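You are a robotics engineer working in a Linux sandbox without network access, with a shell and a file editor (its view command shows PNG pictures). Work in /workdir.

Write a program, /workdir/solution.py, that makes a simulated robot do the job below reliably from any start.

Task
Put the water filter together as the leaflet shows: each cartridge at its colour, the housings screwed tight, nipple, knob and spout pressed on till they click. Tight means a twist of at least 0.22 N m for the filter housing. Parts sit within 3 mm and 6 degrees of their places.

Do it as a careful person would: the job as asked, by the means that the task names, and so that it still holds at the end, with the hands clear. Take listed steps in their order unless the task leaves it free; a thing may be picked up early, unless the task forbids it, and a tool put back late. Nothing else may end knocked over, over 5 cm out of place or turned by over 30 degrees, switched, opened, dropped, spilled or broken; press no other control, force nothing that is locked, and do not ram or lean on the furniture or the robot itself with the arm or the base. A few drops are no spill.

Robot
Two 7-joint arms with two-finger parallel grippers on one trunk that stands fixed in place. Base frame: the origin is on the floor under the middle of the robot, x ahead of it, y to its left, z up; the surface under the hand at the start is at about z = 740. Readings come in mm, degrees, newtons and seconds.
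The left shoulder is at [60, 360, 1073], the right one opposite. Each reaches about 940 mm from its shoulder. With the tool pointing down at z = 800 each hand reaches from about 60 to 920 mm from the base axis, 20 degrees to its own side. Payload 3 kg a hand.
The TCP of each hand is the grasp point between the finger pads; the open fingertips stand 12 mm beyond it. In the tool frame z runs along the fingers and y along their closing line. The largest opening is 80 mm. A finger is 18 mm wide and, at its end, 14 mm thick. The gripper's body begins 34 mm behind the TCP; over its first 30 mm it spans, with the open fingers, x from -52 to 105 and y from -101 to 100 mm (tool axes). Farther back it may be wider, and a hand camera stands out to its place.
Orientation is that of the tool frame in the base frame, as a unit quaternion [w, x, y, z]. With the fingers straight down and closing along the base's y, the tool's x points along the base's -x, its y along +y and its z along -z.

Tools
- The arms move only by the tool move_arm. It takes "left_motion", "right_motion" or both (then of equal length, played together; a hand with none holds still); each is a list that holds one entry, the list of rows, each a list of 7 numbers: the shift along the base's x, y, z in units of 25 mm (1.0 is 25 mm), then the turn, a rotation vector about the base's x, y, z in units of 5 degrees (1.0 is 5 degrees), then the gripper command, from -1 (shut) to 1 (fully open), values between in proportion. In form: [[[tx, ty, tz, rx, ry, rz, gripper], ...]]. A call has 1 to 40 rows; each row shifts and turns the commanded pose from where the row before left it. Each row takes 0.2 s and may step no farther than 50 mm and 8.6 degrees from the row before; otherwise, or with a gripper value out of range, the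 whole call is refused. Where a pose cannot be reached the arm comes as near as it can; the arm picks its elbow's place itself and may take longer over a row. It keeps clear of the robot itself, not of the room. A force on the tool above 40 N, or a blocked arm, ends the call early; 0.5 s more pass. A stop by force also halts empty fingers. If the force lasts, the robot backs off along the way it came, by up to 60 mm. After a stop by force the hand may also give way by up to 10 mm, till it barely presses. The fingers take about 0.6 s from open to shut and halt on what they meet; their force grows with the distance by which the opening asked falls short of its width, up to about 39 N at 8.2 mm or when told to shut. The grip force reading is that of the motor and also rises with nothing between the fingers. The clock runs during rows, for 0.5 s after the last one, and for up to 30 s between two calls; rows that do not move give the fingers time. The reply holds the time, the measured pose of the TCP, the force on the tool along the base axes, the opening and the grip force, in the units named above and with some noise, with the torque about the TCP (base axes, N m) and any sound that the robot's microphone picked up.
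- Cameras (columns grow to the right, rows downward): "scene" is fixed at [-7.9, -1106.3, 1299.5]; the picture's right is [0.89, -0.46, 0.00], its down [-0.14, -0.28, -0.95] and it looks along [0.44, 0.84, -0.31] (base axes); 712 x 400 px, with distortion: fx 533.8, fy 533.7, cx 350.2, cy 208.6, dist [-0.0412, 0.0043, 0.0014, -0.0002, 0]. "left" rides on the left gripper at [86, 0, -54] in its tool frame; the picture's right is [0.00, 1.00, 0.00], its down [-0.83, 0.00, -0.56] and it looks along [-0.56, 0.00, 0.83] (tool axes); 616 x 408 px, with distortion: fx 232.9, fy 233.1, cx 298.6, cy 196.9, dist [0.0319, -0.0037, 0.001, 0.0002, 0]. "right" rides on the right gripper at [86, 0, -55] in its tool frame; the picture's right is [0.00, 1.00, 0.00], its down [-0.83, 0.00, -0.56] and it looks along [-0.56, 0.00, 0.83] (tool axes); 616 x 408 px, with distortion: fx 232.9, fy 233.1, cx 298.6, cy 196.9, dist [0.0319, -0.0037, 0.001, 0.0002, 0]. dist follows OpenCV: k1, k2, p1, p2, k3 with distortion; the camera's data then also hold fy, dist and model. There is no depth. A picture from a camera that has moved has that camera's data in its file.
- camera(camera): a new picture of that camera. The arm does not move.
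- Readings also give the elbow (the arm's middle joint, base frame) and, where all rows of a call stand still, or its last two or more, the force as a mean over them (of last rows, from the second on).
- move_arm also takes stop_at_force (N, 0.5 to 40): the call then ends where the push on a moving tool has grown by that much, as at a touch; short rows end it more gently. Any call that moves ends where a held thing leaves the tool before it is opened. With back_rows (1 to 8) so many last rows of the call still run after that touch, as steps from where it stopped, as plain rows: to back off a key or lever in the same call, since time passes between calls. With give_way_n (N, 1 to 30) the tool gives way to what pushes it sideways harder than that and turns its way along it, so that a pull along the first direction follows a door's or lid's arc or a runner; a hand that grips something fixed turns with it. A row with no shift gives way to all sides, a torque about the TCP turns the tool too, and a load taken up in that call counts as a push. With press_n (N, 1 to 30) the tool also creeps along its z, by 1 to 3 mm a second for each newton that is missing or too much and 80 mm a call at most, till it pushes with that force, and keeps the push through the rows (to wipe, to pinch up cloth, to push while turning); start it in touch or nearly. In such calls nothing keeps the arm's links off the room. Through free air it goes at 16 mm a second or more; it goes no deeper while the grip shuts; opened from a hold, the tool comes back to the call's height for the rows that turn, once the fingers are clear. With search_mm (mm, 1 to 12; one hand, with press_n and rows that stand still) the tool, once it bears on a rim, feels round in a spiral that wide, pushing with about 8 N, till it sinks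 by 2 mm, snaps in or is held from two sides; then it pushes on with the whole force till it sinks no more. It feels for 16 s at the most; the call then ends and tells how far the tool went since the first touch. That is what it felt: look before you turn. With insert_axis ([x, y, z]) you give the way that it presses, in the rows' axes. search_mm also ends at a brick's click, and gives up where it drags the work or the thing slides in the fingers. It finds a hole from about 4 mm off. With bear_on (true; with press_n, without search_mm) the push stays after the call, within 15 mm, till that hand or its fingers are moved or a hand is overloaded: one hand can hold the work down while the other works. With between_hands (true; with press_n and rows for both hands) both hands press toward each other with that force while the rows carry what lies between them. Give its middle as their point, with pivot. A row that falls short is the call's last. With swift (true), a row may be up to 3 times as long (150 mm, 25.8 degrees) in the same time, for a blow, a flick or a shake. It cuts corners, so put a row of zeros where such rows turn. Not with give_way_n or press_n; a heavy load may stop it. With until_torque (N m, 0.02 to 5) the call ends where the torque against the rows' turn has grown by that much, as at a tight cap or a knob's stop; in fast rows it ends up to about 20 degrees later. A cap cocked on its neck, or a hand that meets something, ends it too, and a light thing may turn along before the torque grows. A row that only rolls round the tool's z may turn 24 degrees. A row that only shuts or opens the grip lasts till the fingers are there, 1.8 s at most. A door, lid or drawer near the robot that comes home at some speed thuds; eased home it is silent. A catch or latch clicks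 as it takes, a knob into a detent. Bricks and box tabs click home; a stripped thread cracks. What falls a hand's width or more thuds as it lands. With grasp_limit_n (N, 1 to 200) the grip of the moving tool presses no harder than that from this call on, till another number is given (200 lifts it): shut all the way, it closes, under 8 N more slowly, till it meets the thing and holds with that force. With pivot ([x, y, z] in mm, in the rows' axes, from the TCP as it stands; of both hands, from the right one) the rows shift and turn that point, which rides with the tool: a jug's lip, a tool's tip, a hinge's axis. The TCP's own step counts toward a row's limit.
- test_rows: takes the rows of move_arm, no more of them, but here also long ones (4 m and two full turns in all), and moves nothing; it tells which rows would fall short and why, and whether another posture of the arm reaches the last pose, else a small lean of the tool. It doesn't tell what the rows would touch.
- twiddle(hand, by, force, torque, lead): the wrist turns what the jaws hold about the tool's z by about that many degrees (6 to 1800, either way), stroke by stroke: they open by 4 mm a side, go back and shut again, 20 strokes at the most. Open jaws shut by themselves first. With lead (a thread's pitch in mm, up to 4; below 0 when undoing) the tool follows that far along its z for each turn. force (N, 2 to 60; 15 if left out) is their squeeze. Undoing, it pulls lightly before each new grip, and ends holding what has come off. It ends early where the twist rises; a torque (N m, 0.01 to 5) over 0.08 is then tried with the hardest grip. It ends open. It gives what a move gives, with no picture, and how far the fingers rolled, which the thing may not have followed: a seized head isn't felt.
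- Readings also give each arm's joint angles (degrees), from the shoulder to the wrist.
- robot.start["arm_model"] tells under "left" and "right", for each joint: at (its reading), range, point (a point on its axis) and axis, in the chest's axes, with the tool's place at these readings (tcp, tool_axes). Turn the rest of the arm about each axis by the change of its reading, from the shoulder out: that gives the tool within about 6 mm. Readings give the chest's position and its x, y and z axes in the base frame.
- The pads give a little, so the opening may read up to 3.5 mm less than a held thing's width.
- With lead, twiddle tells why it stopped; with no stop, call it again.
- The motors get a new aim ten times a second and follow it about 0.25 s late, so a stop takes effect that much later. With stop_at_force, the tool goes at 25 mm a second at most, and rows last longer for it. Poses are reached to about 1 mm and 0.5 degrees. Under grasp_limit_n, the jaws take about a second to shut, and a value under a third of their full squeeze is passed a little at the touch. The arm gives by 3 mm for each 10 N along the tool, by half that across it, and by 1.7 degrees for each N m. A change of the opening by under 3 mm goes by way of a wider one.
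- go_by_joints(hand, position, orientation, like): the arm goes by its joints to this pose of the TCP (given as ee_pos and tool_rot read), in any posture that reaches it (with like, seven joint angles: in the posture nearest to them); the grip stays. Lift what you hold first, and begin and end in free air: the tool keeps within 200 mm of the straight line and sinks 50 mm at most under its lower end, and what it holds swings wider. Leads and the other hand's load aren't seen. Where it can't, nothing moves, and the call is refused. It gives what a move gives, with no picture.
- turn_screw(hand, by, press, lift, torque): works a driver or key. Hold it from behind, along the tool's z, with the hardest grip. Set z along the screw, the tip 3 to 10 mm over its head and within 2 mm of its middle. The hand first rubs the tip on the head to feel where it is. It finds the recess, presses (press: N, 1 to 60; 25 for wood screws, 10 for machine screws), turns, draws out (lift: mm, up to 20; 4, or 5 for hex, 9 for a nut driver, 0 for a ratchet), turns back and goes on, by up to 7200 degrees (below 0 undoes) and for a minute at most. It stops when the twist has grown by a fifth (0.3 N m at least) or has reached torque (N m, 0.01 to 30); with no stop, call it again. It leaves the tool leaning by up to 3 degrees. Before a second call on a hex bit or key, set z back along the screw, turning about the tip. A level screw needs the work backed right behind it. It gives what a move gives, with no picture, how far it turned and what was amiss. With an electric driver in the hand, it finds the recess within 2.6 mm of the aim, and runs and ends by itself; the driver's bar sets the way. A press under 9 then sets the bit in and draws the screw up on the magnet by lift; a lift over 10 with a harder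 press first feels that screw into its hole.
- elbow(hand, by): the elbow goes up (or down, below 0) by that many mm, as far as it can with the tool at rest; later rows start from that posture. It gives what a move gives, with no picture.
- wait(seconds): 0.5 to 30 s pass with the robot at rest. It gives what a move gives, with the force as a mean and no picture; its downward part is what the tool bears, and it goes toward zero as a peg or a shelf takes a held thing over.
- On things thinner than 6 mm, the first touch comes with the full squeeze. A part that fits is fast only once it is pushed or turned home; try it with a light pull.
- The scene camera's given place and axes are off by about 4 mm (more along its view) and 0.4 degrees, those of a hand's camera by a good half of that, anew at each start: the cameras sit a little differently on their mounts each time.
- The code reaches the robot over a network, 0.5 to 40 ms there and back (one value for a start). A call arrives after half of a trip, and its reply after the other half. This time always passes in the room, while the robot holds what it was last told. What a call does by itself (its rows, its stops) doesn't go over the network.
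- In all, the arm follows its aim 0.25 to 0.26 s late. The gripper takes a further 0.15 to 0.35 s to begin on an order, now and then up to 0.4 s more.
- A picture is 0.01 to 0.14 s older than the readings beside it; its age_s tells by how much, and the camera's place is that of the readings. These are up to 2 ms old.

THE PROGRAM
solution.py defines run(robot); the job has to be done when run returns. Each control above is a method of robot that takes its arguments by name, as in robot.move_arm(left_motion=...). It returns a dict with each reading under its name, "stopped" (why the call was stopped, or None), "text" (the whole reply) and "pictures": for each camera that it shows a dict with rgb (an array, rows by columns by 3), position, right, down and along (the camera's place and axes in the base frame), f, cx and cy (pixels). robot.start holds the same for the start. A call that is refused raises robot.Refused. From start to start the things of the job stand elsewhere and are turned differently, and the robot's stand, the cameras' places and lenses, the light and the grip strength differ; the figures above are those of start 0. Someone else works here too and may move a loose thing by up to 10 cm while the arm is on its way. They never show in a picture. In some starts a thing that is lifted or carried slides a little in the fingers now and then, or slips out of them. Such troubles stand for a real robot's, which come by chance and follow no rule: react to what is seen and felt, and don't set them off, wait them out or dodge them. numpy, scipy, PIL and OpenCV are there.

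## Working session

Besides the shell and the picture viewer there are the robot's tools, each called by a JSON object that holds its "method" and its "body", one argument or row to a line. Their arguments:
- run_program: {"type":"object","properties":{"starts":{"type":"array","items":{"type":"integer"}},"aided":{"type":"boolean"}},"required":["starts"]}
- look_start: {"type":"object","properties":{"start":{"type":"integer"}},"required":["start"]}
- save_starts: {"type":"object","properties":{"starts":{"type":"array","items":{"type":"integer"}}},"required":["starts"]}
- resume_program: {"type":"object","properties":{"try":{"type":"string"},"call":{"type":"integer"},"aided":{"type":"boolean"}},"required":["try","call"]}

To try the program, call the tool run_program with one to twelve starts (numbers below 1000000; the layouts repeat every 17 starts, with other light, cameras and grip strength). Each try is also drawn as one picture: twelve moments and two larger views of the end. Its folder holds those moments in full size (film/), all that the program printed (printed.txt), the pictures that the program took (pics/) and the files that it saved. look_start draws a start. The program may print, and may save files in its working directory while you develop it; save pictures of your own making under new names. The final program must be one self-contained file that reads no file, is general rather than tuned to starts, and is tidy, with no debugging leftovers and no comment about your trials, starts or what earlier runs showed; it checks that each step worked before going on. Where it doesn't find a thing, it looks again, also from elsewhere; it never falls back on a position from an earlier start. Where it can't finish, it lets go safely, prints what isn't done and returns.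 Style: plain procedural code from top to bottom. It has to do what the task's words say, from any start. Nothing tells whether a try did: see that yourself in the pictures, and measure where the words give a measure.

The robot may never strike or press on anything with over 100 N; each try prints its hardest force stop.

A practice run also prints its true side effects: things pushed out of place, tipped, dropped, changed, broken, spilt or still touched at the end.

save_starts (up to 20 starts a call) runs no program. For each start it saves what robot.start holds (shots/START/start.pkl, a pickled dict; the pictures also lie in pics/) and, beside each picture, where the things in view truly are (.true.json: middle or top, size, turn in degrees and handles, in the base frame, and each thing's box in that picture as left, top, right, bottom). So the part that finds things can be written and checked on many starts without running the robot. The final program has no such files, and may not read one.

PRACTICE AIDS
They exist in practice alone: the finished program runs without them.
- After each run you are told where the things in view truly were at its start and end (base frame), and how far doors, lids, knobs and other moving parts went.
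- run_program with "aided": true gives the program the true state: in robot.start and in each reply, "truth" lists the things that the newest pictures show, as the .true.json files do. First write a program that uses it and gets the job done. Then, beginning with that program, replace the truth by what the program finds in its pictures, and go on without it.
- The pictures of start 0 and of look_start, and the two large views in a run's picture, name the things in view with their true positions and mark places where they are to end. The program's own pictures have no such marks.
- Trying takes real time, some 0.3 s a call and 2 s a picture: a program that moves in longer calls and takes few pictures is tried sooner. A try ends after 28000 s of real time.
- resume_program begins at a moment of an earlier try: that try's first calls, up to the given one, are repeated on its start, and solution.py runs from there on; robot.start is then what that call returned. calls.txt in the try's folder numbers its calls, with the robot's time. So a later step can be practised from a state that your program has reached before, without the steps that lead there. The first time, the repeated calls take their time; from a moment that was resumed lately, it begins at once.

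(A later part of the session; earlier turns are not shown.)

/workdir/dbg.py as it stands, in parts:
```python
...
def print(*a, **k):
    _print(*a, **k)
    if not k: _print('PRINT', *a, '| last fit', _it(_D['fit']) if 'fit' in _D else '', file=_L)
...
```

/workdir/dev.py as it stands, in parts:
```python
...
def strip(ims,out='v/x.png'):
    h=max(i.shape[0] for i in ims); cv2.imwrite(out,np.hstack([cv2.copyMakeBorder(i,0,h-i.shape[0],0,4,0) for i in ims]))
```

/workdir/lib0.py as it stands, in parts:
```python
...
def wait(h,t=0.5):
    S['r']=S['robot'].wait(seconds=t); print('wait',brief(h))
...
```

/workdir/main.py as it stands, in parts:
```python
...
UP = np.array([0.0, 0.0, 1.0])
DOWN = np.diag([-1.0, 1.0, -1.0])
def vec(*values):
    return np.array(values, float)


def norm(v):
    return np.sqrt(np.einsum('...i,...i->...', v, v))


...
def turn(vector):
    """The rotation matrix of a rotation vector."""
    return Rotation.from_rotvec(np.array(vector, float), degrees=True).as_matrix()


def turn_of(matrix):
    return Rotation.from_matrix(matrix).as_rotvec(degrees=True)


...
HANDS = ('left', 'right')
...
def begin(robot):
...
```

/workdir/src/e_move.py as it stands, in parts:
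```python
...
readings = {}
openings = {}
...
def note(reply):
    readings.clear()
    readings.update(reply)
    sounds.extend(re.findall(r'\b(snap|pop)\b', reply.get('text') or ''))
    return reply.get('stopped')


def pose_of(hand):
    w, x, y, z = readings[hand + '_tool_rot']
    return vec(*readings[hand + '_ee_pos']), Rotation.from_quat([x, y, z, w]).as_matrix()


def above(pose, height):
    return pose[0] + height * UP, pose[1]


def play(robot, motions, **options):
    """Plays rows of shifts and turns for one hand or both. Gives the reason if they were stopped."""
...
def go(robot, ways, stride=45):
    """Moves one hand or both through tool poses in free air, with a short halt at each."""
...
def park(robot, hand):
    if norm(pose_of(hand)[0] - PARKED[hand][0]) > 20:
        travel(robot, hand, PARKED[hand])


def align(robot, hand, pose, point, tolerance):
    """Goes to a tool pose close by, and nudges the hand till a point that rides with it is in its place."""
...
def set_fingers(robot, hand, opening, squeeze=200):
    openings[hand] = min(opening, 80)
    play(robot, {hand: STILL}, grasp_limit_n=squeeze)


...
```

```bash
cd /workdir && ls runs/025_start118 runs/025_start118/film | head -40; grep -n "twiddle" runs/025_start118/calls.txt | cut -c1-200; cat > chk.py <<'E'
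import numpy as np,re,sys
T=open(sys.argv[1]).read()
for st,l in re.findall(r'(\d+): (.*)',T):
    it=[(n.strip(),np.array(eval(p)),float(y)) for n,p,y in re.findall(r'([a-z ]+) (\[.*?\]) ([-\d.]+)',l)]
    b=[i for i in it if i[0]=='base'][0]; a=np.radians(b[2]); R=np.array([[np.cos(a),-np.sin(a)],[np.sin(a),np.cos(a)]])
    out=[]
    for n,p,y in it:
        q=(p[:2]-b[1][:2])@R
        if n=='base': continue
        if n=='spout':
            d=np.radians(y-b[2]); q=q+28*np.array([-np.sin(d),np.cos(d)])
        want={'sed':[(-87,25)],'car':[(0,25)],'cer':[(87,25)],'nip':[(-105,-45)],'knob':[(45,-45)],'spout':[(108,-45)]}.get(n,[(-87,25),(0,25),(87,25)])
        out.append(f"{n}:{min(np.hypot(*(q-w-np.array([0,1]))) for w in np.array(want)):.1f}/{p[2]:.0f}"+(f" yaw{(y-b[2]+180)%360-180:.0f}" if n=='spout' else ''))
    print(st,' '.join(out))
E
cat > e25.txt <<'E'
117: base [717,44,771] -100; ring [742,39,774] 0; sed [757,125,838] 0; ring [727,-47,774] 0; car [743,39,838] 0; ring [758,126,774] 0; cer [728,-46,838] 0; hou [743,39,840] 0; hou [758,125,840] 0; hou [728,-46,840] 0; nip [692,155,794] 0; knob [666,7,783] 0; spout [627,-50,863] -100
118: base [683,87,771] -171; ring [686,61,774] 0; sed [773,74,838] 0; ring [773,73,774] 0; car [687,61,838] 0; ring [600,49,774] 0; cer [601,48,838] 0; hou [601,48,840] 0; hou [773,74,840] 0; hou [687,61,840] 0; nip [780,146,794] 0; knob [632,124,783] 0; spout [565,142,863] -171
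119: base [530,54,771] 75; sed [482,-23,838] 0; ring [481,-23,774] 0; car [505,61,838] 0; ring [505,62,774] 0; cer [528,145,838] 0; hou [505,61,840] 0; hou [482,-23,840] 0; hou [528,145,840] 0; nip [544,-59,794] 0; knob [584,86,783] 0; spout [628,140,863] 76
120: base [660,45,771] -1; ring [575,72,774] 0; sed [574,73,838] 0; ring [748,69,774] 0; car [661,71,838] 0; ring [662,71,774] 0; cer [748,71,838] 0; hou [748,70,840] 0; hou [574,73,840] 0; hou [661,71,840] 0; nip [555,3,794] 0; knob [705,1,783] 0; spout [767,-28,863] -1
121: base [698,87,771] 141; ring [614,121,774] 0; sed [749,13,838] 0; ring [749,13,774] 0; car [681,67,838] 0; ring [682,67,774] 0; cer [614,122,838] 0; hou [749,12,840] 0; hou [614,121,840] 0; hou [681,67,840] 0; nip [807,55,794] 0; knob [690,149,783] 0; spout [659,211,863] 140
122: base [508,112,771] 170; ring [504,86,774] 0; sed [589,73,838] 0; ring [417,101,774] 0; car [503,87,838] 0; ring [589,72,774] 0; cer [417,102,838] 0; hou [589,72,840] 0; hou [418,101,840] 0; hou [503,87,840] 0; nip [619,138,794] 0; knob [471,163,783] 0; spout [413,202,863] 171
123: base [649,161,771] -85; ring [681,76,774] 0; sed [668,249,838] 0; ring [675,163,774] 0; car [675,162,838] 0; ring [668,249,774] 0; cer [682,76,838] 0; hou [682,76,840] 0; hou [668,250,840] 0; hou [675,163,840] 0; nip [597,262,794] 0; knob [609,112,783] 0; spout [586,47,863] -85
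124: base [537,-12,771] -97; ring [572,70,774] 0; sed [572,72,838] 0; ring [554,-102,774] 0; car [562,-15,838] 0; ring [563,-15,774] 0; cer [552,-101,838] 0; hou [553,-102,840] 0; hou [563,-15,840] 0; hou [573,71,840] 0; nip [505,97,794] 0; knob [488,-52,783] 0; spout [453,-111,863] -97
125: base [661,83,771] 79; ring [619,2,774] 0; sed [619,2,838] 0; ring [651,173,774] 0; car [636,88,838] 0; ring [635,88,774] 0; cer [652,172,838] 0; hou [652,173,840] 0; hou [635,88,840] 0; hou [619,2,840] 0; nip [684,-29,794] 0; knob [712,119,783] 0; spout [752,175,863] 80
126: base [570,81,771] 0; sed [483,107,838] 0; cer [657,107,838] 0; hou [483,107,840] 0; hou [570,107,840] 0; hou [657,107,840] 0; nip [465,37,794] 0; knob [615,37,783] 0; spout [679,9,863] 3
E
python3 chk.py e25.txt
```

```text
runs/025_start118:
calls.txt
film
film.png
pics
printed.txt
solution.py

runs/025_start118/film:
00_0s.png
01_56s.png
02_86s.png
03_105s.png
04_135s.png
05_168s.png
06_213s.png
07_265s.png
08_393s.png
09_519s.png
10_687s.png
11_814s.png
163:163 353.2 s twiddle
193:193 416.8 s twiddle
219:219 518.8 s twiddle
270:270 650.4 s twiddle
117 ring:0.8/774 sed:0.7/838 ring:0.9/774 car:0.6/838 ring:0.9/774 cer:0.5/838 hou:0.6/840 hou:0.3/840 hou:0.5/840 nip:0.1/794 knob:0.4/783 spout:0.4/863 yaw0
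118 ring:1.1/774 sed:0.9/838 ring:1.9/774 car:0.3/838 ring:1.7/774 cer:0.3/838 hou:0.3/840 hou:0.9/840 hou:0.3/840 nip:0.9/794 knob:0.7/783 spout:0.8/863 yaw0
119 sed:0.5/838 ring:1.4/774 car:0.3/838 ring:1.3/774 cer:0.6/838 hou:0.3/840 hou:0.5/840 hou:0.6/840 nip:1.3/794 knob:0.2/783 spout:0.4/863 yaw1
120 ring:1.6/774 sed:0.7/838 ring:0.7/774 car:0.5/838 ring:1.5/774 cer:1.6/838 hou:0.8/840 hou:0.7/840 hou:0.5/840 nip:0.8/794 knob:1.1/783 spout:0.9/863 yaw0
121 ring:0.5/774 sed:1.0/838 ring:1.0/774 car:0.7/838 ring:0.4/774 cer:0.5/838 hou:0.3/840 hou:0.5/840 hou:0.7/840 nip:0.3/794 knob:0.9/783 spout:0.9/863 yaw-1
122 ring:0.6/774 sed:1.7/838 ring:1.0/774 car:0.8/838 ring:0.7/774 cer:0.9/838 hou:0.7/840 hou:0.5/840 hou:0.8/840 nip:0.9/794 knob:0.4/783 spout:0.7/863 yaw1
123 ring:1.6/774 sed:1.2/838 ring:0.3/774 car:1.3/838 ring:1.2/774 cer:0.8/838 hou:0.8/840 hou:0.7/840 hou:0.3/840 nip:1.0/794 knob:0.3/783 spout:0.7/863 yaw0
124 ring:1.8/774 sed:1.6/838 ring:1.9/774 car:0.8/838 ring:0.3/774 cer:0.6/838 hou:0.9/840 hou:0.3/840 hou:0.4/840 nip:1.3/794 knob:0.7/783 spout:0.9/863 yaw0
125 ring:0.6/774 sed:0.6/838 ring:1.1/774 car:0.5/838 ring:0.5/774 cer:1.4/838 hou:0.4/840 hou:0.5/840 hou:0.6/840 nip:0.6/794 knob:0.8/783 spout:0.8/863 yaw1
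126 sed:0.0/838 cer:0.0/838 hou:0.0/840 hou:0.0/840 hou:0.0/840 nip:0.0/794 knob:0.0/783 spout:0.5/863 yaw3
```

View /workdir/runs/025_start126/film.png

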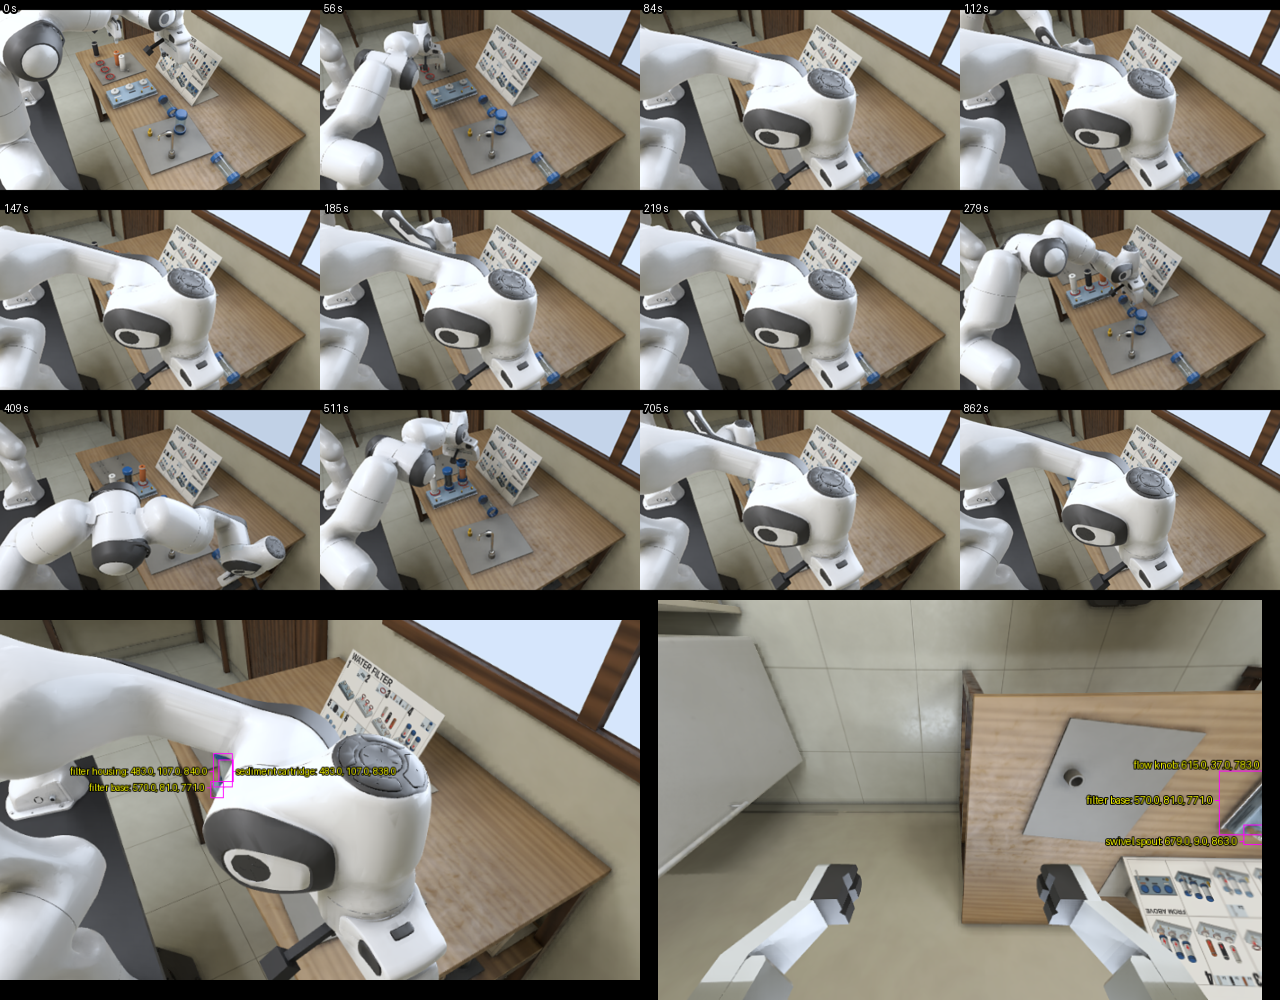

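```bash
cd /workdir && for s in 126 119 118; do echo $s; ls runs/025_start$s/pics | grep png | tr '\n' ' '; echo; grep -n twiddle runs/025_start$s/calls.txt | tr '\n' ' '; echo; done; sed -n 185,225p runs/025_start118/calls.txt | tr '\n' ';'; cat vw.py
```

```text
126
000_left.png 000_right.png 000_scene.png 005_left.png 006_right.png 009_left.png 010_right.png 012_left.png 013_right.png 015_left.png 016_right.png 021_right.png 030_right.png 039_right.png 043_left.png 052_left.png 066_left.png 068_left.png 078_left.png 086_left.png 091_left.png 092_right.png 094_left.png 095_right.png 097_left.png 098_right.png 101_left.png 102_right.png 106_left.png 115_left.png 123_left.png 126_left.png 134_left.png 145_left.png 147_left.png 155_left.png 164_left.png 168_right.png 171_right.png 173_right.png 175_right.png 178_right.png 180_right.png 182_right.png 190_right.png 198_right.png 219_right.png 221_right.png 229_right.png 239_right.png 251_left.png 252_right.png 254_left.png 255_right.png 257_left.png 258_right.png 261_left.png 262_right.png 265_right.png 267_right.png 270_right.png 272_right.png 279_right.png 285_right.png 297_right.png 299_right.png 307_right.png 316_left.png 324_left.png 330_left.png 348_left.png 350_left.png 357_left.png 364_left.png 368_right.png 370_right.png 372_right.png 374_right.png 381_right.png 390_right.png 392_right.png 399_right.png 410_right.png 413_left.png 414_right.png 416_left.png 417_right.png 419_left.png 420_right.png 422_left.png 423_right.png 
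186:186 388.3 s twiddle 258:258 576.5 s twiddle 306:306 704.9 s twiddle 
119
000_left.png 000_right.png 000_scene.png 005_left.png 006_right.png 009_left.png 010_right.png 012_left.png 013_right.png 015_left.png 016_right.png 020_left.png 030_left.png 039_left.png 042_left.png 051_left.png 060_left.png 063_left.png 072_left.png 083_left.png 086_left.png 094_left.png 100_left.png 102_left.png 110_left.png 120_left.png 122_left.png 133_left.png 139_left.png 143_right.png 151_right.png 160_right.png 177_right.png 179_right.png 187_right.png 195_right.png 210_right.png 212_right.png 219_right.png 224_right.png 242_right.png 244_right.png 251_right.png 260_right.png 262_right.png 264_right.png 266_right.png 269_left.png 277_left.png 286_left.png 290_right.png 297_right.png 308_right.png 312_left.png 313_right.png 315_left.png 316_right.png 318_left.png 319_right.png 321_left.png 322_right.png 
147:147 329.0 s twiddle 177:177 429.1 s twiddle 207:207 530.9 s twiddle 
118
000_left.png 000_right.png 000_scene.png 005_left.png 006_right.png 009_left.png 010_right.png 012_left.png 013_right.png 015_left.png 016_right.png 020_left.png 030_left.png 041_left.png 044_left.png 053_left.png 066_left.png 069_left.png 079_left.png 088_left.png 097_left.png 110_left.png 112_left.png 120_left.png 126_left.png 129_left.png 137_left.png 145_left.png 147_left.png 156_left.png 164_left.png 167_right.png 176_right.png 182_right.png 199_left.png 200_right.png 202_left.png 203_right.png 206_left.png 207_right.png 209_left.png 210_right.png 214_left.png 228_left.png 231_right.png 239_right.png 243_right.png 256_right.png 258_right.png 265_right.png 277_left.png 284_left.png 291_left.png 310_left.png 312_left.png 320_left.png 334_left.png 337_right.png 339_right.png 341_right.png 346_left.png 355_left.png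 366_left.png 370_right.png 377_right.png 384_right.png 388_left.png 389_right.png 391_left.png 392_right.png 394_left.png 395_right.png 398_left.png 399_right.png 
163:163 353.2 s twiddle 193:193 416.8 s twiddle 219:219 518.8 s twiddle 270:270 650.4 s twiddle 
185 396.9 s move_arm;186 397.9 s move_arm;187 399.6 s move_arm;188 400.8 s move_arm;189 401.9 s move_arm;190 402.8 s move_arm;191 403.5 s move_arm;192 404.3 s move_arm;193 416.8 s twiddle;194 418.2 s move_arm;195 420.2 s move_arm;196 420.2 s camera;197 425.2 s move_arm;198 429.4 s move_arm;199 429.4 s camera;200 430.4 s move_arm;201 432.9 s move_arm;202 433.9 s move_arm;203 435.5 s move_arm;204 437.8 s move_arm;205 441.4 s move_arm;206 441.4 s camera;207 443.2 s move_arm;208 445.9 s move_arm;209 449.6 s move_arm;210 449.6 s camera;211 451.3 s move_arm;212 452.0 s move_arm;213 452.7 s move_arm;214 455.0 s move_arm;215 456.6 s move_arm;216 457.5 s move_arm;217 458.2 s move_arm;218 458.9 s move_arm;219 518.8 s twiddle;220 520.1 s move_arm;221 522.0 s move_arm;222 522.0 s camera;223 527.4 s move_arm;224 527.4 s camera;225 528.9 s move_arm;from dev import *
run=sys.argv[1]; ns=list(map(int,sys.argv[2].split(','))); c=np.array(list(map(float,sys.argv[3].split(',')))); r=float(sys.argv[4]); ov=len(sys.argv)>5
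ims=[]
for n in ns:
    p,v=pic(run,n); u=M.to_pixels(v,c); h=r*v['f']/((c-v['eye'])@v['axes'][:,2]); s=150/h
    im=draw(v,M.things,3)[::-1,::-1] if ov else cv2.resize(np.clip(v['image'],0,255).astype(np.uint8)[...,::-1],None,fx=3,fy=3,interpolation=cv2.INTER_CUBIC)
    A=np.array([[-s/3,0,150+s*u[0]],[0,-s/3,150+s*u[1]]]); ims.append(cv2.warpAffine(np.ascontiguousarray(im),A,(300,300)))
rows=[np.hstack(ims[i:i+4]+[np.zeros((300,300,3),np.uint8)]*(4-len(ims[i:i+4]))*(len(ims)>4)) for i in range(0,len(ims),4)]
cv2.imwrite('v/x.png',np.vstack(rows))
print([(t['name'],t['centre'],t['tilt'],t['yaw']) for t in p['truth'] or [] if M.norm(t['centre']-c)<25])
```

```bash
cd /workdir && cat > mos.py <<'E'
import sys,cv2,numpy as np
ims=[]
for a in sys.argv[1:]:
    r,n=a.split(':'); im=cv2.imread(f'runs/{r}/pics/{n}.png')[::-1,::-1].copy(); cv2.putText(im,a,(5,18),0,0.55,(0,255,255),2); ims.append(im)
while len(ims)%3: ims.append(0*ims[0])
cv2.imwrite('v/x.png',np.vstack([np.hstack(ims[i:i+3]) for i in range(0,len(ims),3)]))
E
python3 mos.py 025_start126:123_left 025_start126:164_left 025_start119:083_left 025_start118:182_right 025_start118:214_left 025_start118:228_left; sed -n 150,195p runs/025_start118/calls.txt | tr '\n' ';'
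```

```text
150 278.2 s move_arm;151 278.9 s move_arm;152 281.7 s move_arm;153 285.4 s move_arm;154 285.4 s camera;155 287.1 s move_arm;156 287.8 s move_arm;157 288.5 s move_arm;158 289.2 s move_arm;159 289.9 s move_arm;160 292.2 s move_arm;161 293.1 s move_arm;162 294.0 s move_arm;163 353.2 s twiddle;164 354.4 s move_arm;165 356.0 s move_arm;166 357.3 s move_arm;167 360.0 s move_arm;168 364.9 s move_arm;169 367.6 s move_arm;170 367.6 s camera;171 367.7 s camera;172 369.7 s move_arm;173 369.7 s camera;174 369.8 s camera;175 372.7 s move_arm;176 372.7 s camera;177 372.8 s camera;178 375.3 s move_arm;179 375.3 s camera;180 375.4 s camera;181 389.9 s move_arm;182 393.4 s move_arm;183 393.4 s camera;184 394.4 s move_arm;185 396.9 s move_arm;186 397.9 s move_arm;187 399.6 s move_arm;188 400.8 s move_arm;189 401.9 s move_arm;190 402.8 s move_arm;191 403.5 s move_arm;192 404.3 s move_arm;193 416.8 s twiddle;194 418.2 s move_arm;195 420.2 s move_arm;
```

View /workdir/v/x.png

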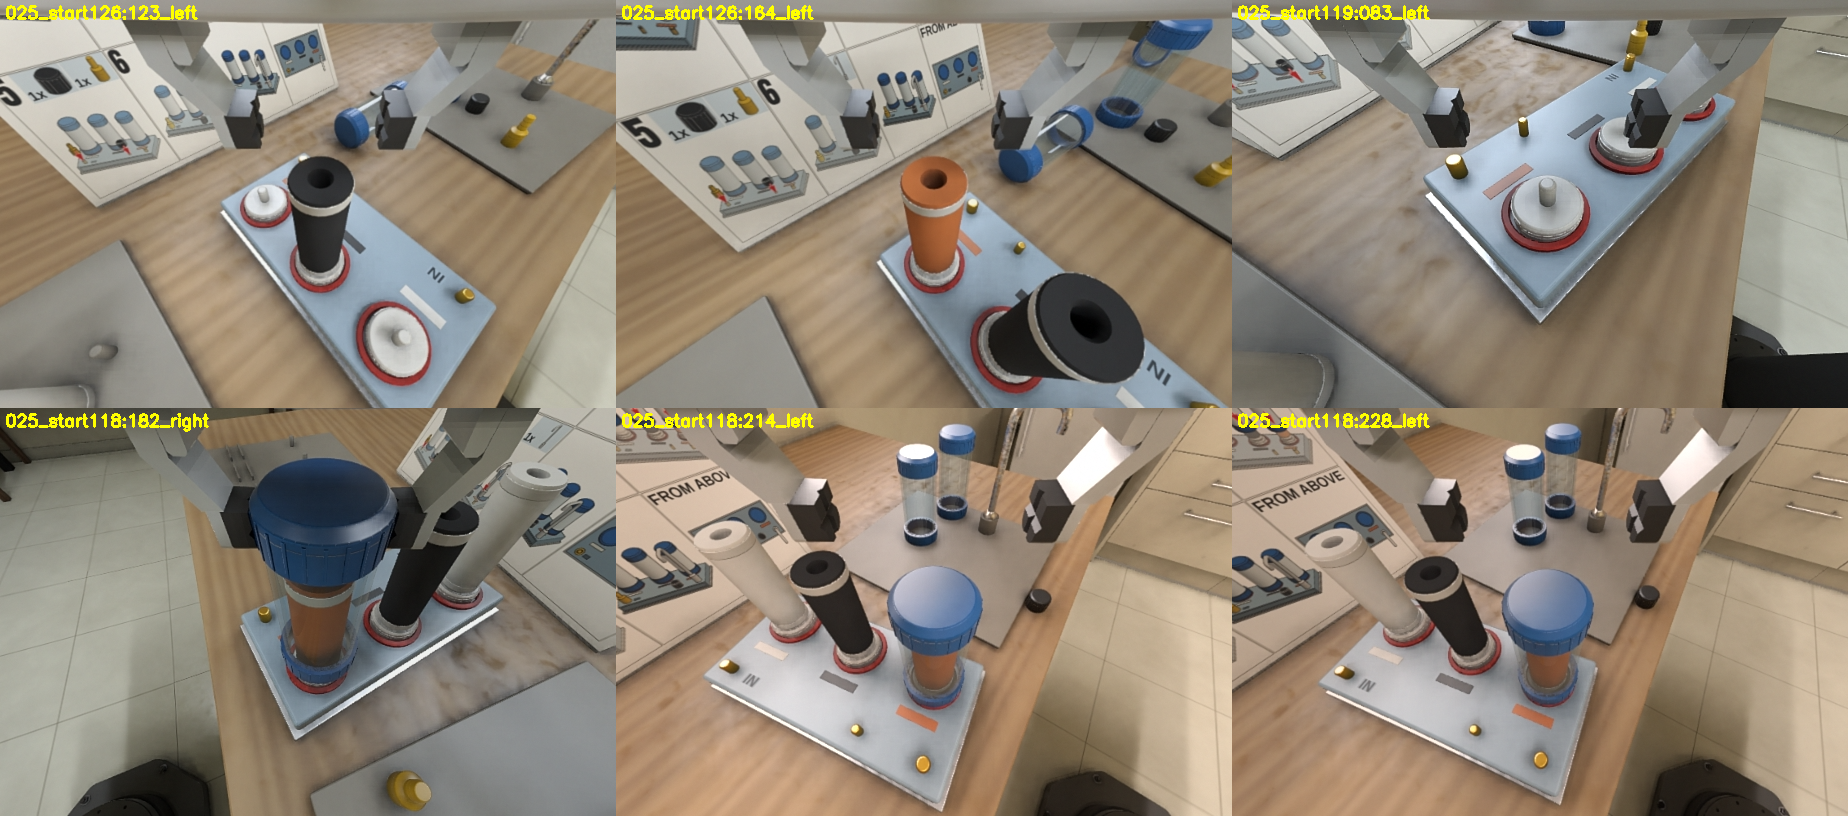

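```bash
cd /workdir && cp solution.py solution_025.py && cp -r src src_025; cat > solution.py <<'E'
def run(robot):
    print(robot.start['text'])
E
```

```text
(no output)
```

{"method": "resume_program", "body": {
  "try": "025_start118",
  "call": 163
}}

```text
start 118: the program ran to its end; ended at 353 s after 0 calls; force stops 1, the hardest at 40 N; side effects: none; picture: runs/026_start118/film.png
truly, at the start (base frame, mm): filter base middle [682.0, 90.0, 771.0], turned -171.0 degrees; sealing ring middle [618.0, 564.0, 758.0], turned -91.0 degrees; sediment cartridge middle [674.0, 295.0, 792.0], turned 61.0 degrees; sealing ring middle [616.0, 476.0, 758.0], turned -91.0 degrees; carbon cartridge middle [716.0, 599.0, 800.0], turned -170.0 degrees; sealing ring middle [615.0, 388.0, 758.0], turned -91.0 degrees; ceramic cartridge middle [681.0, 480.0, 800.0], turned -84.0 degrees; filter housing middle [765.0, -76.0, 811.0], turned 130.0 degrees; filter housing middle [763.0, -167.0, 811.0], turned 17.0 degrees; filter housing middle [755.0, -261.0, 811.0], turned -156.0 degrees; hose nipple middle [625.0, -58.0, 770.0], turned -172.0 degrees; flow knob middle [542.0, -130.0, 751.0], turned 48.0 degrees; swivel spout middle [643.0, -245.0, 838.0], turned -90.0 degrees; parts board middle [708.0, -165.0, 757.0], turned -90.0 degrees; parts board middle [701.0, 475.0, 753.0], turned -91.0 degrees
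truly, at the end (base frame, mm): filter base middle [682.0, 89.0, 771.0], turned -171.0 degrees; sealing ring middle [685.0, 64.0, 774.0], turned -97.0 degrees; sediment cartridge middle [771.0, 77.0, 838.0], turned 60.0 degrees; sealing ring middle [772.0, 76.0, 774.0], turned -116.0 degrees; carbon cartridge middle [686.0, 63.0, 838.0], turned -165.0 degrees; sealing ring middle [599.0, 51.0, 774.0], turned -92.0 degrees; ceramic cartridge middle [599.0, 50.0, 838.0], turned -84.0 degrees; filter housing middle [600.0, 50.0, 840.0], turned 124.0 degrees; filter housing middle [763.0, -167.0, 811.0], turned 17.0 degrees; filter housing middle [755.0, -261.0, 811.0], turned -156.0 degrees; hose nipple middle [625.0, -58.0, 770.0], turned -172.0 degrees; flow knob middle [542.0, -130.0, 751.0], turned 48.0 degrees; swivel spout middle [643.0, -245.0, 838.0], turned -90.0 degrees; parts board middle [708.0, -165.0, 757.0], turned -90.0 degrees; leaflet middle [987.0, 172.0, 873.0], turned -93.0 degrees
time: 353.2
left_ee_pos: [397.8, 640.8, 1121.7]
left_tool_rot: [0.001, 0.002, 1.0, -0.001]
left_wrist_force: [0.2, 0.1, -0.1]
left_mean force: [-0.15, -0.27, 0.17]
left_moment: [0.0, 0.01, 0.0]
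left_opening: 50.8
left_grip_force: 0.1
left_joint angles: [-12.0, -23.2, -24.7, 133.0, -10.1, 68.5, -31.5]
left_elbow: [-1.0, 382.4, 1392.7]
right_ee_pos: [597.7, 50.6, 895.4]
right_tool_rot: [-0.001, 0.839, -0.544, -0.002]
right_wrist_force: [0.7, 0.6, -0.3]
right_mean force: [-1.17, -0.27, 0.82]
right_moment: [-0.03, 0.06, -0.03]
right_opening: 59.4
right_grip_force: 0.1
right_joint angles: [16.3, 36.3, 24.4, 96.7, -18.0, 50.9, -66.1]
right_elbow: [289.6, -255.6, 1282.8]
chest position: [0.0, 0.1, 1073.0]
chest axes: [[1.0, 0.0, -0.0001], [0.0, 1.0, 0.0], [0.0001, 0.0, 1.0]]
stops so far: 1, the hardest at 40 N
stopped: the force on the tool passed its limit at 40 N (the readings are from after the stop); the commanded pose is now the measured one
fingers rolled: 719.0
strokes: 7
```

```bash
cd /workdir && cat > tq.py <<'E'
import sys
s=open('solution_025.py').read()
s+='''

def run(robot):
    begin(robot)
    hand = 'left'
    for x, y in %s:
        openings[hand] = 80
        pose = vec(x, y, 894), DOWN
        go(robot, {hand: [above(pose, 200)]})
        go(robot, {hand: [above(pose, 40)]})
        align(robot, hand, pose, pose[0], 0.6)
        set_fingers(robot, hand, 0)
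        yaws = lambda: [t['yaw'] for t in robot.camera(camera=hand)['truth'] if t['name'] == 'filter base' or t['name'] == 'filter housing' and norm(vec(*t['centre'][:2]) - vec(x, y)) < 10]
        before, first, out = yaws(), pose_of(hand)[1], []
        zero = readings[hand + '_moment'][2]
        for k in range(25):
            play(robot, {hand: [np.r_[0, 0, 0, 0, 0, -0.4], np.zeros(6), np.zeros(6)]})
            out.append(readings[hand + '_moment'][2])
            if abs(out[-1]) > 0.25: break
        print('zero', zero, 'moments', out, 'hand turned', turn_of(pose_of(hand)[1] @ first.T).round(1)[2], 'base, housing yaw', before, '->', yaws())
        set_fingers(robot, hand, 75)
        go(robot, {hand: [above(pose, 200)]})
''' % sys.argv[1]
s=s.replace("pose = vec(x, y, 894), DOWN","pose = vec(x, y, 894), turn(%s * UP) @ DOWN" % sys.argv[2])
open('solution.py','w').write(s)
E
python3 tq.py "[(601,48),(773,74),(687,61)]" 10; sed -n 268,276p runs/025_start118/calls.txt
```

```text
268 596.6 s move_arm
269 597.3 s move_arm
270 650.4 s twiddle
271 652.0 s move_arm
272 654.0 s move_arm
273 654.0 s camera
274 658.6 s move_arm
275 658.6 s camera
276 660.2 s move_arm
```

```bash
cd /workdir && python3 - <<'E'
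s=open('tq.py').read()
s=s.replace("    hand = 'left'\n","    hand = 'left'\n    go(robot, {h: [above(pose_of(h), 1110 - pose_of(h)[0][2])] for h in HANDS})\n    park(robot, 'right')\n")
open('tq.py','w').write(s)
E
python3 tq.py "[(601,48),(773,74),(687,61)]" 10
```

```text
(no output)
```

{"method": "resume_program", "body": {
  "try": "025_start118",
  "call": 273,
  "aided": true
}}

```text
start 118: the program ran to its end; ended at 701 s after 39 calls; force stops 1, the hardest at 40 N; side effects: none; picture: runs/027_start118/film.png
truly, at the start (base frame, mm): filter base middle [682.0, 90.0, 771.0], turned -171.0 degrees; sealing ring middle [618.0, 564.0, 758.0], turned -91.0 degrees; sediment cartridge middle [674.0, 295.0, 792.0], turned 61.0 degrees; sealing ring middle [616.0, 476.0, 758.0], turned -91.0 degrees; carbon cartridge middle [716.0, 599.0, 800.0], turned -170.0 degrees; sealing ring middle [615.0, 388.0, 758.0], turned -91.0 degrees; ceramic cartridge middle [681.0, 480.0, 800.0], turned -84.0 degrees; filter housing middle [765.0, -76.0, 811.0], turned 130.0 degrees; filter housing middle [763.0, -167.0, 811.0], turned 17.0 degrees; filter housing middle [755.0, -261.0, 811.0], turned -156.0 degrees; hose nipple middle [625.0, -58.0, 770.0], turned -172.0 degrees; flow knob middle [542.0, -130.0, 751.0], turned 48.0 degrees; swivel spout middle [643.0, -245.0, 838.0], turned -90.0 degrees; parts board middle [708.0, -165.0, 757.0], turned -90.0 degrees; parts board middle [701.0, 475.0, 753.0], turned -91.0 degrees
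truly, at the end (base frame, mm): filter base middle [683.0, 87.0, 771.0], turned -171.0 degrees; sealing ring middle [686.0, 61.0, 774.0], turned -97.0 degrees; sediment cartridge middle [773.0, 74.0, 838.0], turned 60.0 degrees; sealing ring middle [773.0, 73.0, 774.0], turned -117.0 degrees; carbon cartridge middle [687.0, 61.0, 838.0], turned -166.0 degrees; sealing ring middle [600.0, 49.0, 774.0], turned -93.0 degrees; ceramic cartridge middle [601.0, 48.0, 838.0], turned -84.0 degrees; filter housing middle [601.0, 48.0, 840.0], turned 119.0 degrees; filter housing middle [773.0, 74.0, 840.0], turned -3.0 degrees; filter housing middle [687.0, 61.0, 840.0], turned -166.0 degrees; hose nipple middle [625.0, -58.0, 770.0], turned -172.0 degrees; flow knob middle [542.0, -130.0, 751.0], turned 48.0 degrees; swivel spout middle [643.0, -245.0, 838.0], turned -90.0 degrees; leaflet middle [987.0, 172.0, 873.0], turned -93.0 degrees; parts board middle [708.0, -165.0, 757.0], turned -90.0 degrees
zero 0.26 moments [-0.21, -0.19, 0.28] hand turned -0.9 base, housing yaw [-171.0, 119.0] -> [-171.0, 119.0]
zero -0.16 moments [0.49] hand turned -0.1 base, housing yaw [-171.0, -3.0] -> [-171.0, -3.0]
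zero 0.18 moments [0.22, -0.02, 0.35] hand turned -0.9 base, housing yaw [-171.0, -165.0] -> [-171.0, -165.0]
```

```bash
cd /workdir && python3 - <<'E'
s=open('tq.py').read()
a=s.index("        zero = "); b=s.index("        set_fingers(robot, hand, 75)")
s=s[:a]+"""        def mean():
            m = []
            for _ in range(10):
                note(robot.wait(seconds=0.5)); m.append(readings[hand + '_moment'][2])
            return round(float(np.mean(m)), 2), round(float(np.std(m)), 2)
        for k in range(12):
            play(robot, {hand: [np.r_[0, 0, 0, 0, 0, -0.5]]})
            out.append(mean())
            if out[-1][0] > 0.27: break
        print('moments', out, 'hand turned', turn_of(pose_of(hand)[1] @ first.T).round(1)[2], 'base, housing yaw', before, '->', yaws())
"""+s[b:]
s=s.replace("set_fingers(robot, hand, 0)","set_fingers(robot, hand, 0, 25)")
open('tq.py','w').write(s)
E
python3 tq.py "[(601,48),(773,74),(687,61)]" 10
```

```text
(no output)
```

{"method": "resume_program", "body": {
  "try": "025_start118",
  "call": 273,
  "aided": true
}}

```text
start 118: the program ran to its end; ended at 1090 s after 429 calls; force stops 0; side effects: none; picture: runs/028_start118/film.png
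truly, at the start (base frame, mm): filter base middle [682.0, 90.0, 771.0], turned -171.0 degrees; sealing ring middle [618.0, 564.0, 758.0], turned -91.0 degrees; sediment cartridge middle [674.0, 295.0, 792.0], turned 61.0 degrees; sealing ring middle [616.0, 476.0, 758.0], turned -91.0 degrees; carbon cartridge middle [716.0, 599.0, 800.0], turned -170.0 degrees; sealing ring middle [615.0, 388.0, 758.0], turned -91.0 degrees; ceramic cartridge middle [681.0, 480.0, 800.0], turned -84.0 degrees; filter housing middle [765.0, -76.0, 811.0], turned 130.0 degrees; filter housing middle [763.0, -167.0, 811.0], turned 17.0 degrees; filter housing middle [755.0, -261.0, 811.0], turned -156.0 degrees; hose nipple middle [625.0, -58.0, 770.0], turned -172.0 degrees; flow knob middle [542.0, -130.0, 751.0], turned 48.0 degrees; swivel spout middle [643.0, -245.0, 838.0], turned -90.0 degrees; parts board middle [708.0, -165.0, 757.0], turned -90.0 degrees; parts board middle [701.0, 475.0, 753.0], turned -91.0 degrees
truly, at the end (base frame, mm): filter base middle [683.0, 87.0, 771.0], turned -171.0 degrees; sealing ring middle [686.0, 61.0, 774.0], turned -99.0 degrees; sediment cartridge middle [773.0, 74.0, 838.0], turned 60.0 degrees; sealing ring middle [773.0, 73.0, 774.0], turned -117.0 degrees; carbon cartridge middle [687.0, 61.0, 838.0], turned -166.0 degrees; sealing ring middle [600.0, 49.0, 774.0], turned -93.0 degrees; ceramic cartridge middle [601.0, 48.0, 838.0], turned -84.0 degrees; filter housing middle [601.0, 48.0, 840.0], turned 119.0 degrees; filter housing middle [773.0, 74.0, 840.0], turned -3.0 degrees; filter housing middle [687.0, 61.0, 840.0], turned -168.0 degrees; hose nipple middle [625.0, -58.0, 770.0], turned -172.0 degrees; flow knob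 middle [542.0, -130.0, 751.0], turned 48.0 degrees; swivel spout middle [643.0, -245.0, 838.0], turned -90.0 degrees; leaflet middle [987.0, 172.0, 873.0], turned -93.0 degrees; parts board middle [708.0, -165.0, 757.0], turned -90.0 degrees
moments [(0.06, 0.18), (-0.08, 0.18), (0.06, 0.23), (-0.01, 0.18), (0.04, 0.23), (0.05, 0.23), (0.13, 0.22), (0.02, 0.26), (0.14, 0.25), (0.04, 0.23), (0.18, 0.12), (0.31, 0.15)] hand turned -5.6 base, housing yaw [-171.0, 119.0] -> [-171.0, 119.0]
moments [(0.02, 0.22), (0.07, 0.28), (0.09, 0.18), (0.04, 0.19), (0.06, 0.25), (-0.0, 0.2), (0.04, 0.21), (-0.09, 0.2), (0.1, 0.16), (0.02, 0.18), (0.06, 0.23), (0.1, 0.21)] hand turned -5.9 base, housing yaw [-171.0, -3.0] -> [-171.0, -4.0]
moments [(0.03, 0.14), (0.08, 0.14), (0.08, 0.23), (0.14, 0.25), (0.07, 0.22), (0.19, 0.2), (0.08, 0.22), (0.17, 0.21), (0.25, 0.17), (0.08, 0.24), (0.14, 0.18), (0.21, 0.23)] hand turned -5.9 base, housing yaw [-171.0, -164.0] -> [-171.0, -168.0]
```

```bash
cd /workdir && grep -l "twiddle" e*.py; grep -n "twiddle\|until_torque" e*.py | cut -c1-220; for d in runs/00*; do if grep -q twiddle $d/calls.txt 2>/dev/null; then echo == $d; grep -i -n "rolled\|crack\|torque" $d/printed.txt | cut -c1-260 | head -14; fi; done 2>/dev/null | head -70; grep -h twiddle runs/024*/log.txt | sed 's/.*lead=3//' | sed 's/ j\[.*e1[0-9]*//' | head -30
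```

```text
== runs/006_start0
33:t231.4 r p[482.3, -23.8, 898.1] yaw120.9 F[-0.2, 0.0, -0.1] M[0.0, 0.01, 0.0] o67.3 gf0.0 STOP fingers rolled: 709.0 | strokes: 7 | stopped: the twist at the wrist rose to the torque asked for
38:t243.7 r p[482.1, -24.0, 897.9] yaw119.7 F[-0.6, -0.3, 0.7] M[-0.01, -0.01, -0.01] o68.5 gf0.0 STOP fingers rolled: 0.0 | strokes: 2 | stopped: the twist at the wrist rose to the torque asked for
43:t256.2 r p[481.9, -24.1, 897.9] yaw119.2 F[0.6, 0.9, 0.1] M[-0.01, 0.02, 0.0] o68.5 gf0.0 STOP fingers rolled: 0.0 | strokes: 2 | stopped: the twist at the wrist rose to the torque asked for
== runs/007_start0
 p[621.3 0.4 897.5] F[-0 -1 -0] o67.8 fingers rolled: 715.0 | strokes: 7 | stopped: the twist at the wrist rose to the torque asked for
 p[636.4 86.4 897.0] F[-0 0 -0] o67.5 fingers rolled: 715.0 | strokes: 7 | stopped: the twist at the wrist rose to the torque asked for
 p[651.0 172.3 896.6] F[0 -1 -1] o68.4 fingers rolled: 723.0 | strokes: 7 | stopped: the twist at the wrist rose to the torque asked for
 p[571.3 107.0 894.7] F[-1 1 0] o67.9 fingers rolled: 709.0 | strokes: 7 | stopped: the twist at the wrist rose to the torque asked for
 p[657.9 106.2 895.3] F[0 1 -0] o66.9 fingers rolled: 692.0 | strokes: 6 | stopped: the twist at the wrist rose to the torque asked for
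 p[484.0 110.2 896.0] F[-0 0 -1] o67.9 fingers rolled: 726.0 | strokes: 7 | stopped: the twist at the wrist rose to the torque asked for
 p[608.4 -41.4 895.0] F[0 1 1] o68.0 fingers rolled: 714.0 | strokes: 7 | stopped: the twist at the wrist rose to the torque asked for
 p[611.0 45.8 894.6] F[-1 -0 0] o67.3 fingers rolled: 709.0 | strokes: 7 | stopped: the twist at the wrist rose to the torque asked for
 p[611.9 131.4 894.8] F[1 0 -0] o67.7 fingers rolled: 724.0 | strokes: 7 | stopped: the twist at the wrist rose to the torque asked for
 p[452.2 -67.1 895.3] F[0 -1 0] o68.3 fingers rolled: 715.0 | strokes: 7 | stopped: the twist at the wrist rose to the torque asked for
 p[437.3 19.0 895.4] F[0 -0 0] o67.8 fingers rolled: 715.0 | strokes: 7 | stopped: the twist at the wrist rose to the torque asked for
 p[466.1 -152.5 893.9] F[0 -0 -0] o68.0 fingers rolled: 719.0 | strokes: 7 | stopped: the twist at the wrist rose to the torque asked for
 p[657.7 -23.7 894.2] F[0 -1 0] o67.9 fingers rolled: 719.0 | strokes: 7 | stopped: the twist at the wrist rose to the torque asked for
 p[572.0 -42.1 895.0] F[-0 0 -0] o67.3 fingers rolled: 724.0 | strokes: 7 | stopped: the twist at the wrist rose to the torque asked for
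 p[742.2 -5.3 895.0] F[-0 1 0] o67.9 fingers rolled: 725.0 | strokes: 7 | stopped: the twist at the wrist rose to the torque asked for
 p[610.0 113.0 895.2] F[-0 1 -0] o67.7 fingers rolled: 714.0 | strokes: 7 | stopped: the twist at the wrist rose to the torque asked for
 p[691.3 81.5 894.5] F[0 1 -1] o68.0 fingers rolled: 721.0 | strokes: 7 | stopped: the twist at the wrist rose to the torque asked for
 p[771.8 50.3 894.9] F[1 -0 0] o67.8 fingers rolled: 728.0 | strokes: 7 | stopped: the twist at the wrist rose to the torque asked for
 p[576.7 94.5 894.7] F[0 0 -0] o68.2 fingers rolled: 725.0 | strokes: 7 | stopped: the twist at the wrist rose to the torque asked for
 p[489.3 101.2 894.8] F[0 0 -0] o67.2 fingers rolled: 720.0 | strokes: 7 | stopped: the twist at the wrist rose to the torque asked for
 p[662.9 89.2 895.3] F[-0 0 0] o68.7 fingers rolled: 730.0 | strokes: 7 | stopped: the twist at the wrist rose to the torque asked for
 p[495.6 -87.7 896.5] F[0 1 -0] o68.1 fingers rolled: 725.0 | strokes: 7 | stopped: the twist at the wrist rose to the torque asked for
 p[491.2 -0.8 895.0] F[-1 -0 -1] o67.9 fingers rolled: 724.0 | strokes: 7 | stopped: the twist at the wrist rose to the torque asked for
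 p[487.8 85.9 894.6] F[-1 0 -0] o67.4 fingers rolled: 720.0 | strokes: 7 | stopped: the twist at the wrist rose to the torque asked for
 p[570.5 20.4 895.3] F[-0 1 1] o67.5 fingers rolled: 713.0 | strokes: 7 | stopped: the twist at the wrist rose to the torque asked for
 p[599.1 101.8 894.8] F[-1 0 -0] o68.2 fingers rolled: 709.0 | strokes: 7 | stopped: the twist at the wrist rose to the torque asked for
 p[627.9 184.9 895.2] F[-1 -0 -0] o67.5 fingers rolled: 714.0 | strokes: 7 | stopped: the twist at the wrist rose to the torque asked for
```

```bash
cd /workdir && sed -n 28,50p runs/006_start0/printed.txt | cut -c1-260; tail -25 runs/006_start0/solution.py | cut -c1-200; sed -n 260,270p runs/025_start118/calls.txt | tr '\n' ';'
```

```text
t171.0 r p[482.8, -23.8, 903.7] yaw74.8 F[-2.1, -4.0, 1.8] M[-0.04, -0.01, 0.03] o52.8 gf39.2 STOP stopped in row 5 (right hand): the force on the tool changed by as much as was asked; the commanded pose now lies on the row's line, as far along as the tool got
   TRUE filter base [530.0, 54.0, 771.0] 75.0 0 [740.0, 802.0]
   TRUE filter housing [483.0, -23.0, 846.0] 19.0 0 [783.0, 909.0]
   TRUE filter housing [711.0, -286.0, 811.0] 159.0 0 [748.0, 874.0]
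   TRUE filter housing [655.0, -416.0, 803.0] -82.0 0 [740.0, 866.0]
t231.4 r p[482.3, -23.8, 898.1] yaw120.9 F[-0.2, 0.0, -0.1] M[0.0, 0.01, 0.0] o67.3 gf0.0 STOP fingers rolled: 709.0 | strokes: 7 | stopped: the twist at the wrist rose to the torque asked for
   TRUE filter base [530.0, 54.0, 771.0] 75.0 0 [740.0, 802.0]
   TRUE filter housing [482.0, -23.0, 840.0] 7.0 0 [777.0, 903.0]
   TRUE filter housing [711.0, -286.0, 811.0] 159.0 0 [748.0, 874.0]
   TRUE filter housing [655.0, -416.0, 803.0] -82.0 0 [740.0, 866.0]
t243.7 r p[482.1, -24.0, 897.9] yaw119.7 F[-0.6, -0.3, 0.7] M[-0.01, -0.01, -0.01] o68.5 gf0.0 STOP fingers rolled: 0.0 | strokes: 2 | stopped: the twist at the wrist rose to the torque asked for
   TRUE filter base [530.0, 54.0, 771.0] 75.0 0 [740.0, 802.0]
   TRUE filter housing [482.0, -23.0, 840.0] 7.0 0 [777.0, 903.0]
   TRUE filter housing [711.0, -286.0, 811.0] 159.0 0 [748.0, 874.0]
   TRUE filter housing [655.0, -416.0, 803.0] -82.0 0 [740.0, 866.0]
t256.2 r p[481.9, -24.1, 897.9] yaw119.2 F[0.6, 0.9, 0.1] M[-0.01, 0.02, 0.0] o68.5 gf0.0 STOP fingers rolled: 0.0 | strokes: 2 | stopped: the twist at the wrist rose to the torque asked for
   TRUE filter base [530.0, 54.0, 771.0] 75.0 0 [740.0, 802.0]
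   TRUE filter housing [482.0, -24.0, 840.0] 8.0 0 [777.0, 903.0]
   TRUE filter housing [711.0, -286.0, 811.0] 159.0 0 [748.0, 874.0]
   TRUE filter housing [655.0, -416.0, 803.0] -82.0 0 [740.0, 866.0]
t257.4 r p[481.9, -24.1, 897.9] yaw119.2 F[0.1, 1.1, 0.5] M[0.02, 0.02, -0.01] o80.0 gf0.1  
t258.5 r p[482.4, -23.6, 998.2] yaw119.2 F[0.8, -0.1, -0.6] M[0.05, 0.01, 0.0] o80.0 gf0.0  
HOUSING 1
def brief(h):
    r=S['r']; p,R=pose(h)
    return f"t{r['time']:.1f} {h[0]} p{np.round(p,1).tolist()} yaw{np.degrees(np.arctan2(-R[0,1],R[1,1])):.1f} F{r[h+'_wrist_force']} M{r[h+'_moment']} o{r[h+'_opening']} gf{r[h+'_grip_force']} {'STOP
def run(robot):
    init(robot)
    B=lambda x,y,z: np.array([529.6,54.3,0])+Rz(75)@np.array([x,y,z])
    h='left'
    r=go(h,press_n=10,search_mm=5,still=3); print({k:v for k,v in r.items() if k not in('text','truth') and not k.startswith(('left_','right_'))}); show(snap(h),'ceramic','base')
    go(h,g=60); rel(h,[0,0,80]); go(h,[500,400,1050])
    h='right'
    for k,(x,y,top) in enumerate([(712,-168,874),(711,-286,874)]):
        print('HOUSING',k)
        go(h,[x,y,1030],down(0),g=80); fine(h,[x,y,top+20]); go(h,[x,y,top-6],step=10,stop_at_force=8); go(h,g=0,grasp_limit_n=200); rel(h,[0,0,180]); show(snap(h),'housing')
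        go(h,B(87*(k-1),25,1040),down(75)); fine(h,B(87*(k-1),25,1020)); snap(h)
        go(h,B(87*(k-1),25,915),step=10,stop_at_force=6); fine(h,B(87*(k-1),25,913)); snap(h)
        rel(h,[0,0,-25],step=3,stop_at_force=6); show(snap(h),'housing','base')
        if k==0:
            for i in range(3):
                S['r']=robot.twiddle(hand=h,by=1080,force=30,torque=.3,lead=3); print(brief(h)); show(snap(h),'housing','base')
        else:
            for i in range(6):
                go(h,None,down(-15),press_n=5,until_torque=.3,astep=10); show(snap(h),'housing','base')
                if S['r']['stopped']: break
                go(h,g=70); go(h,None,down(165),astep=20); go(h,g=0)
        sync(h); go(h,g=80); rel(h,[0,0,100])
260 588.4 s move_arm;261 589.1 s move_arm;262 589.9 s move_arm;263 592.0 s move_arm;264 593.5 s move_arm;265 594.4 s move_arm;266 595.1 s move_arm;267 595.9 s move_arm;268 596.6 s move_arm;269 597.3 s move_arm;270 650.4 s twiddle;
```

```bash
cd /workdir && cat > tq2.py <<'E'
import sys
open('solution.py','w').write('''
import numpy as np
def run(robot):
    r = robot.start
    hand = min(('left', 'right'), key=lambda h: r[h + '_ee_pos'][2])
    p = np.array(r[hand + '_ee_pos'][:2])
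    def yaws(): return [(t['yaw'], t['centre']) for t in robot.camera(camera=hand)['truth'] if t['name'] == 'filter base' or t['name'] == 'filter housing' and np.linalg.norm(t['centre'][:2] - p) < 12]
    print(hand, yaws())
    for tq in %s:
        r = robot.twiddle(hand=hand, by=1080, force=30, torque=tq, lead=3)
        print(tq, yaws(), [l[:50] for l in r['text'].split('\\n') if not l.startswith(('left', 'right', 'time', 'chest'))])
        if 'crack' in r['text']: break
''' % sys.argv[1])
E
python3 tq2.py "[0.1,0.15,0.2,0.25,0.33,0.33,0.4,0.5,0.6,0.7,0.8,1.0,1.3,1.6]"
```

```text
(no output)
```

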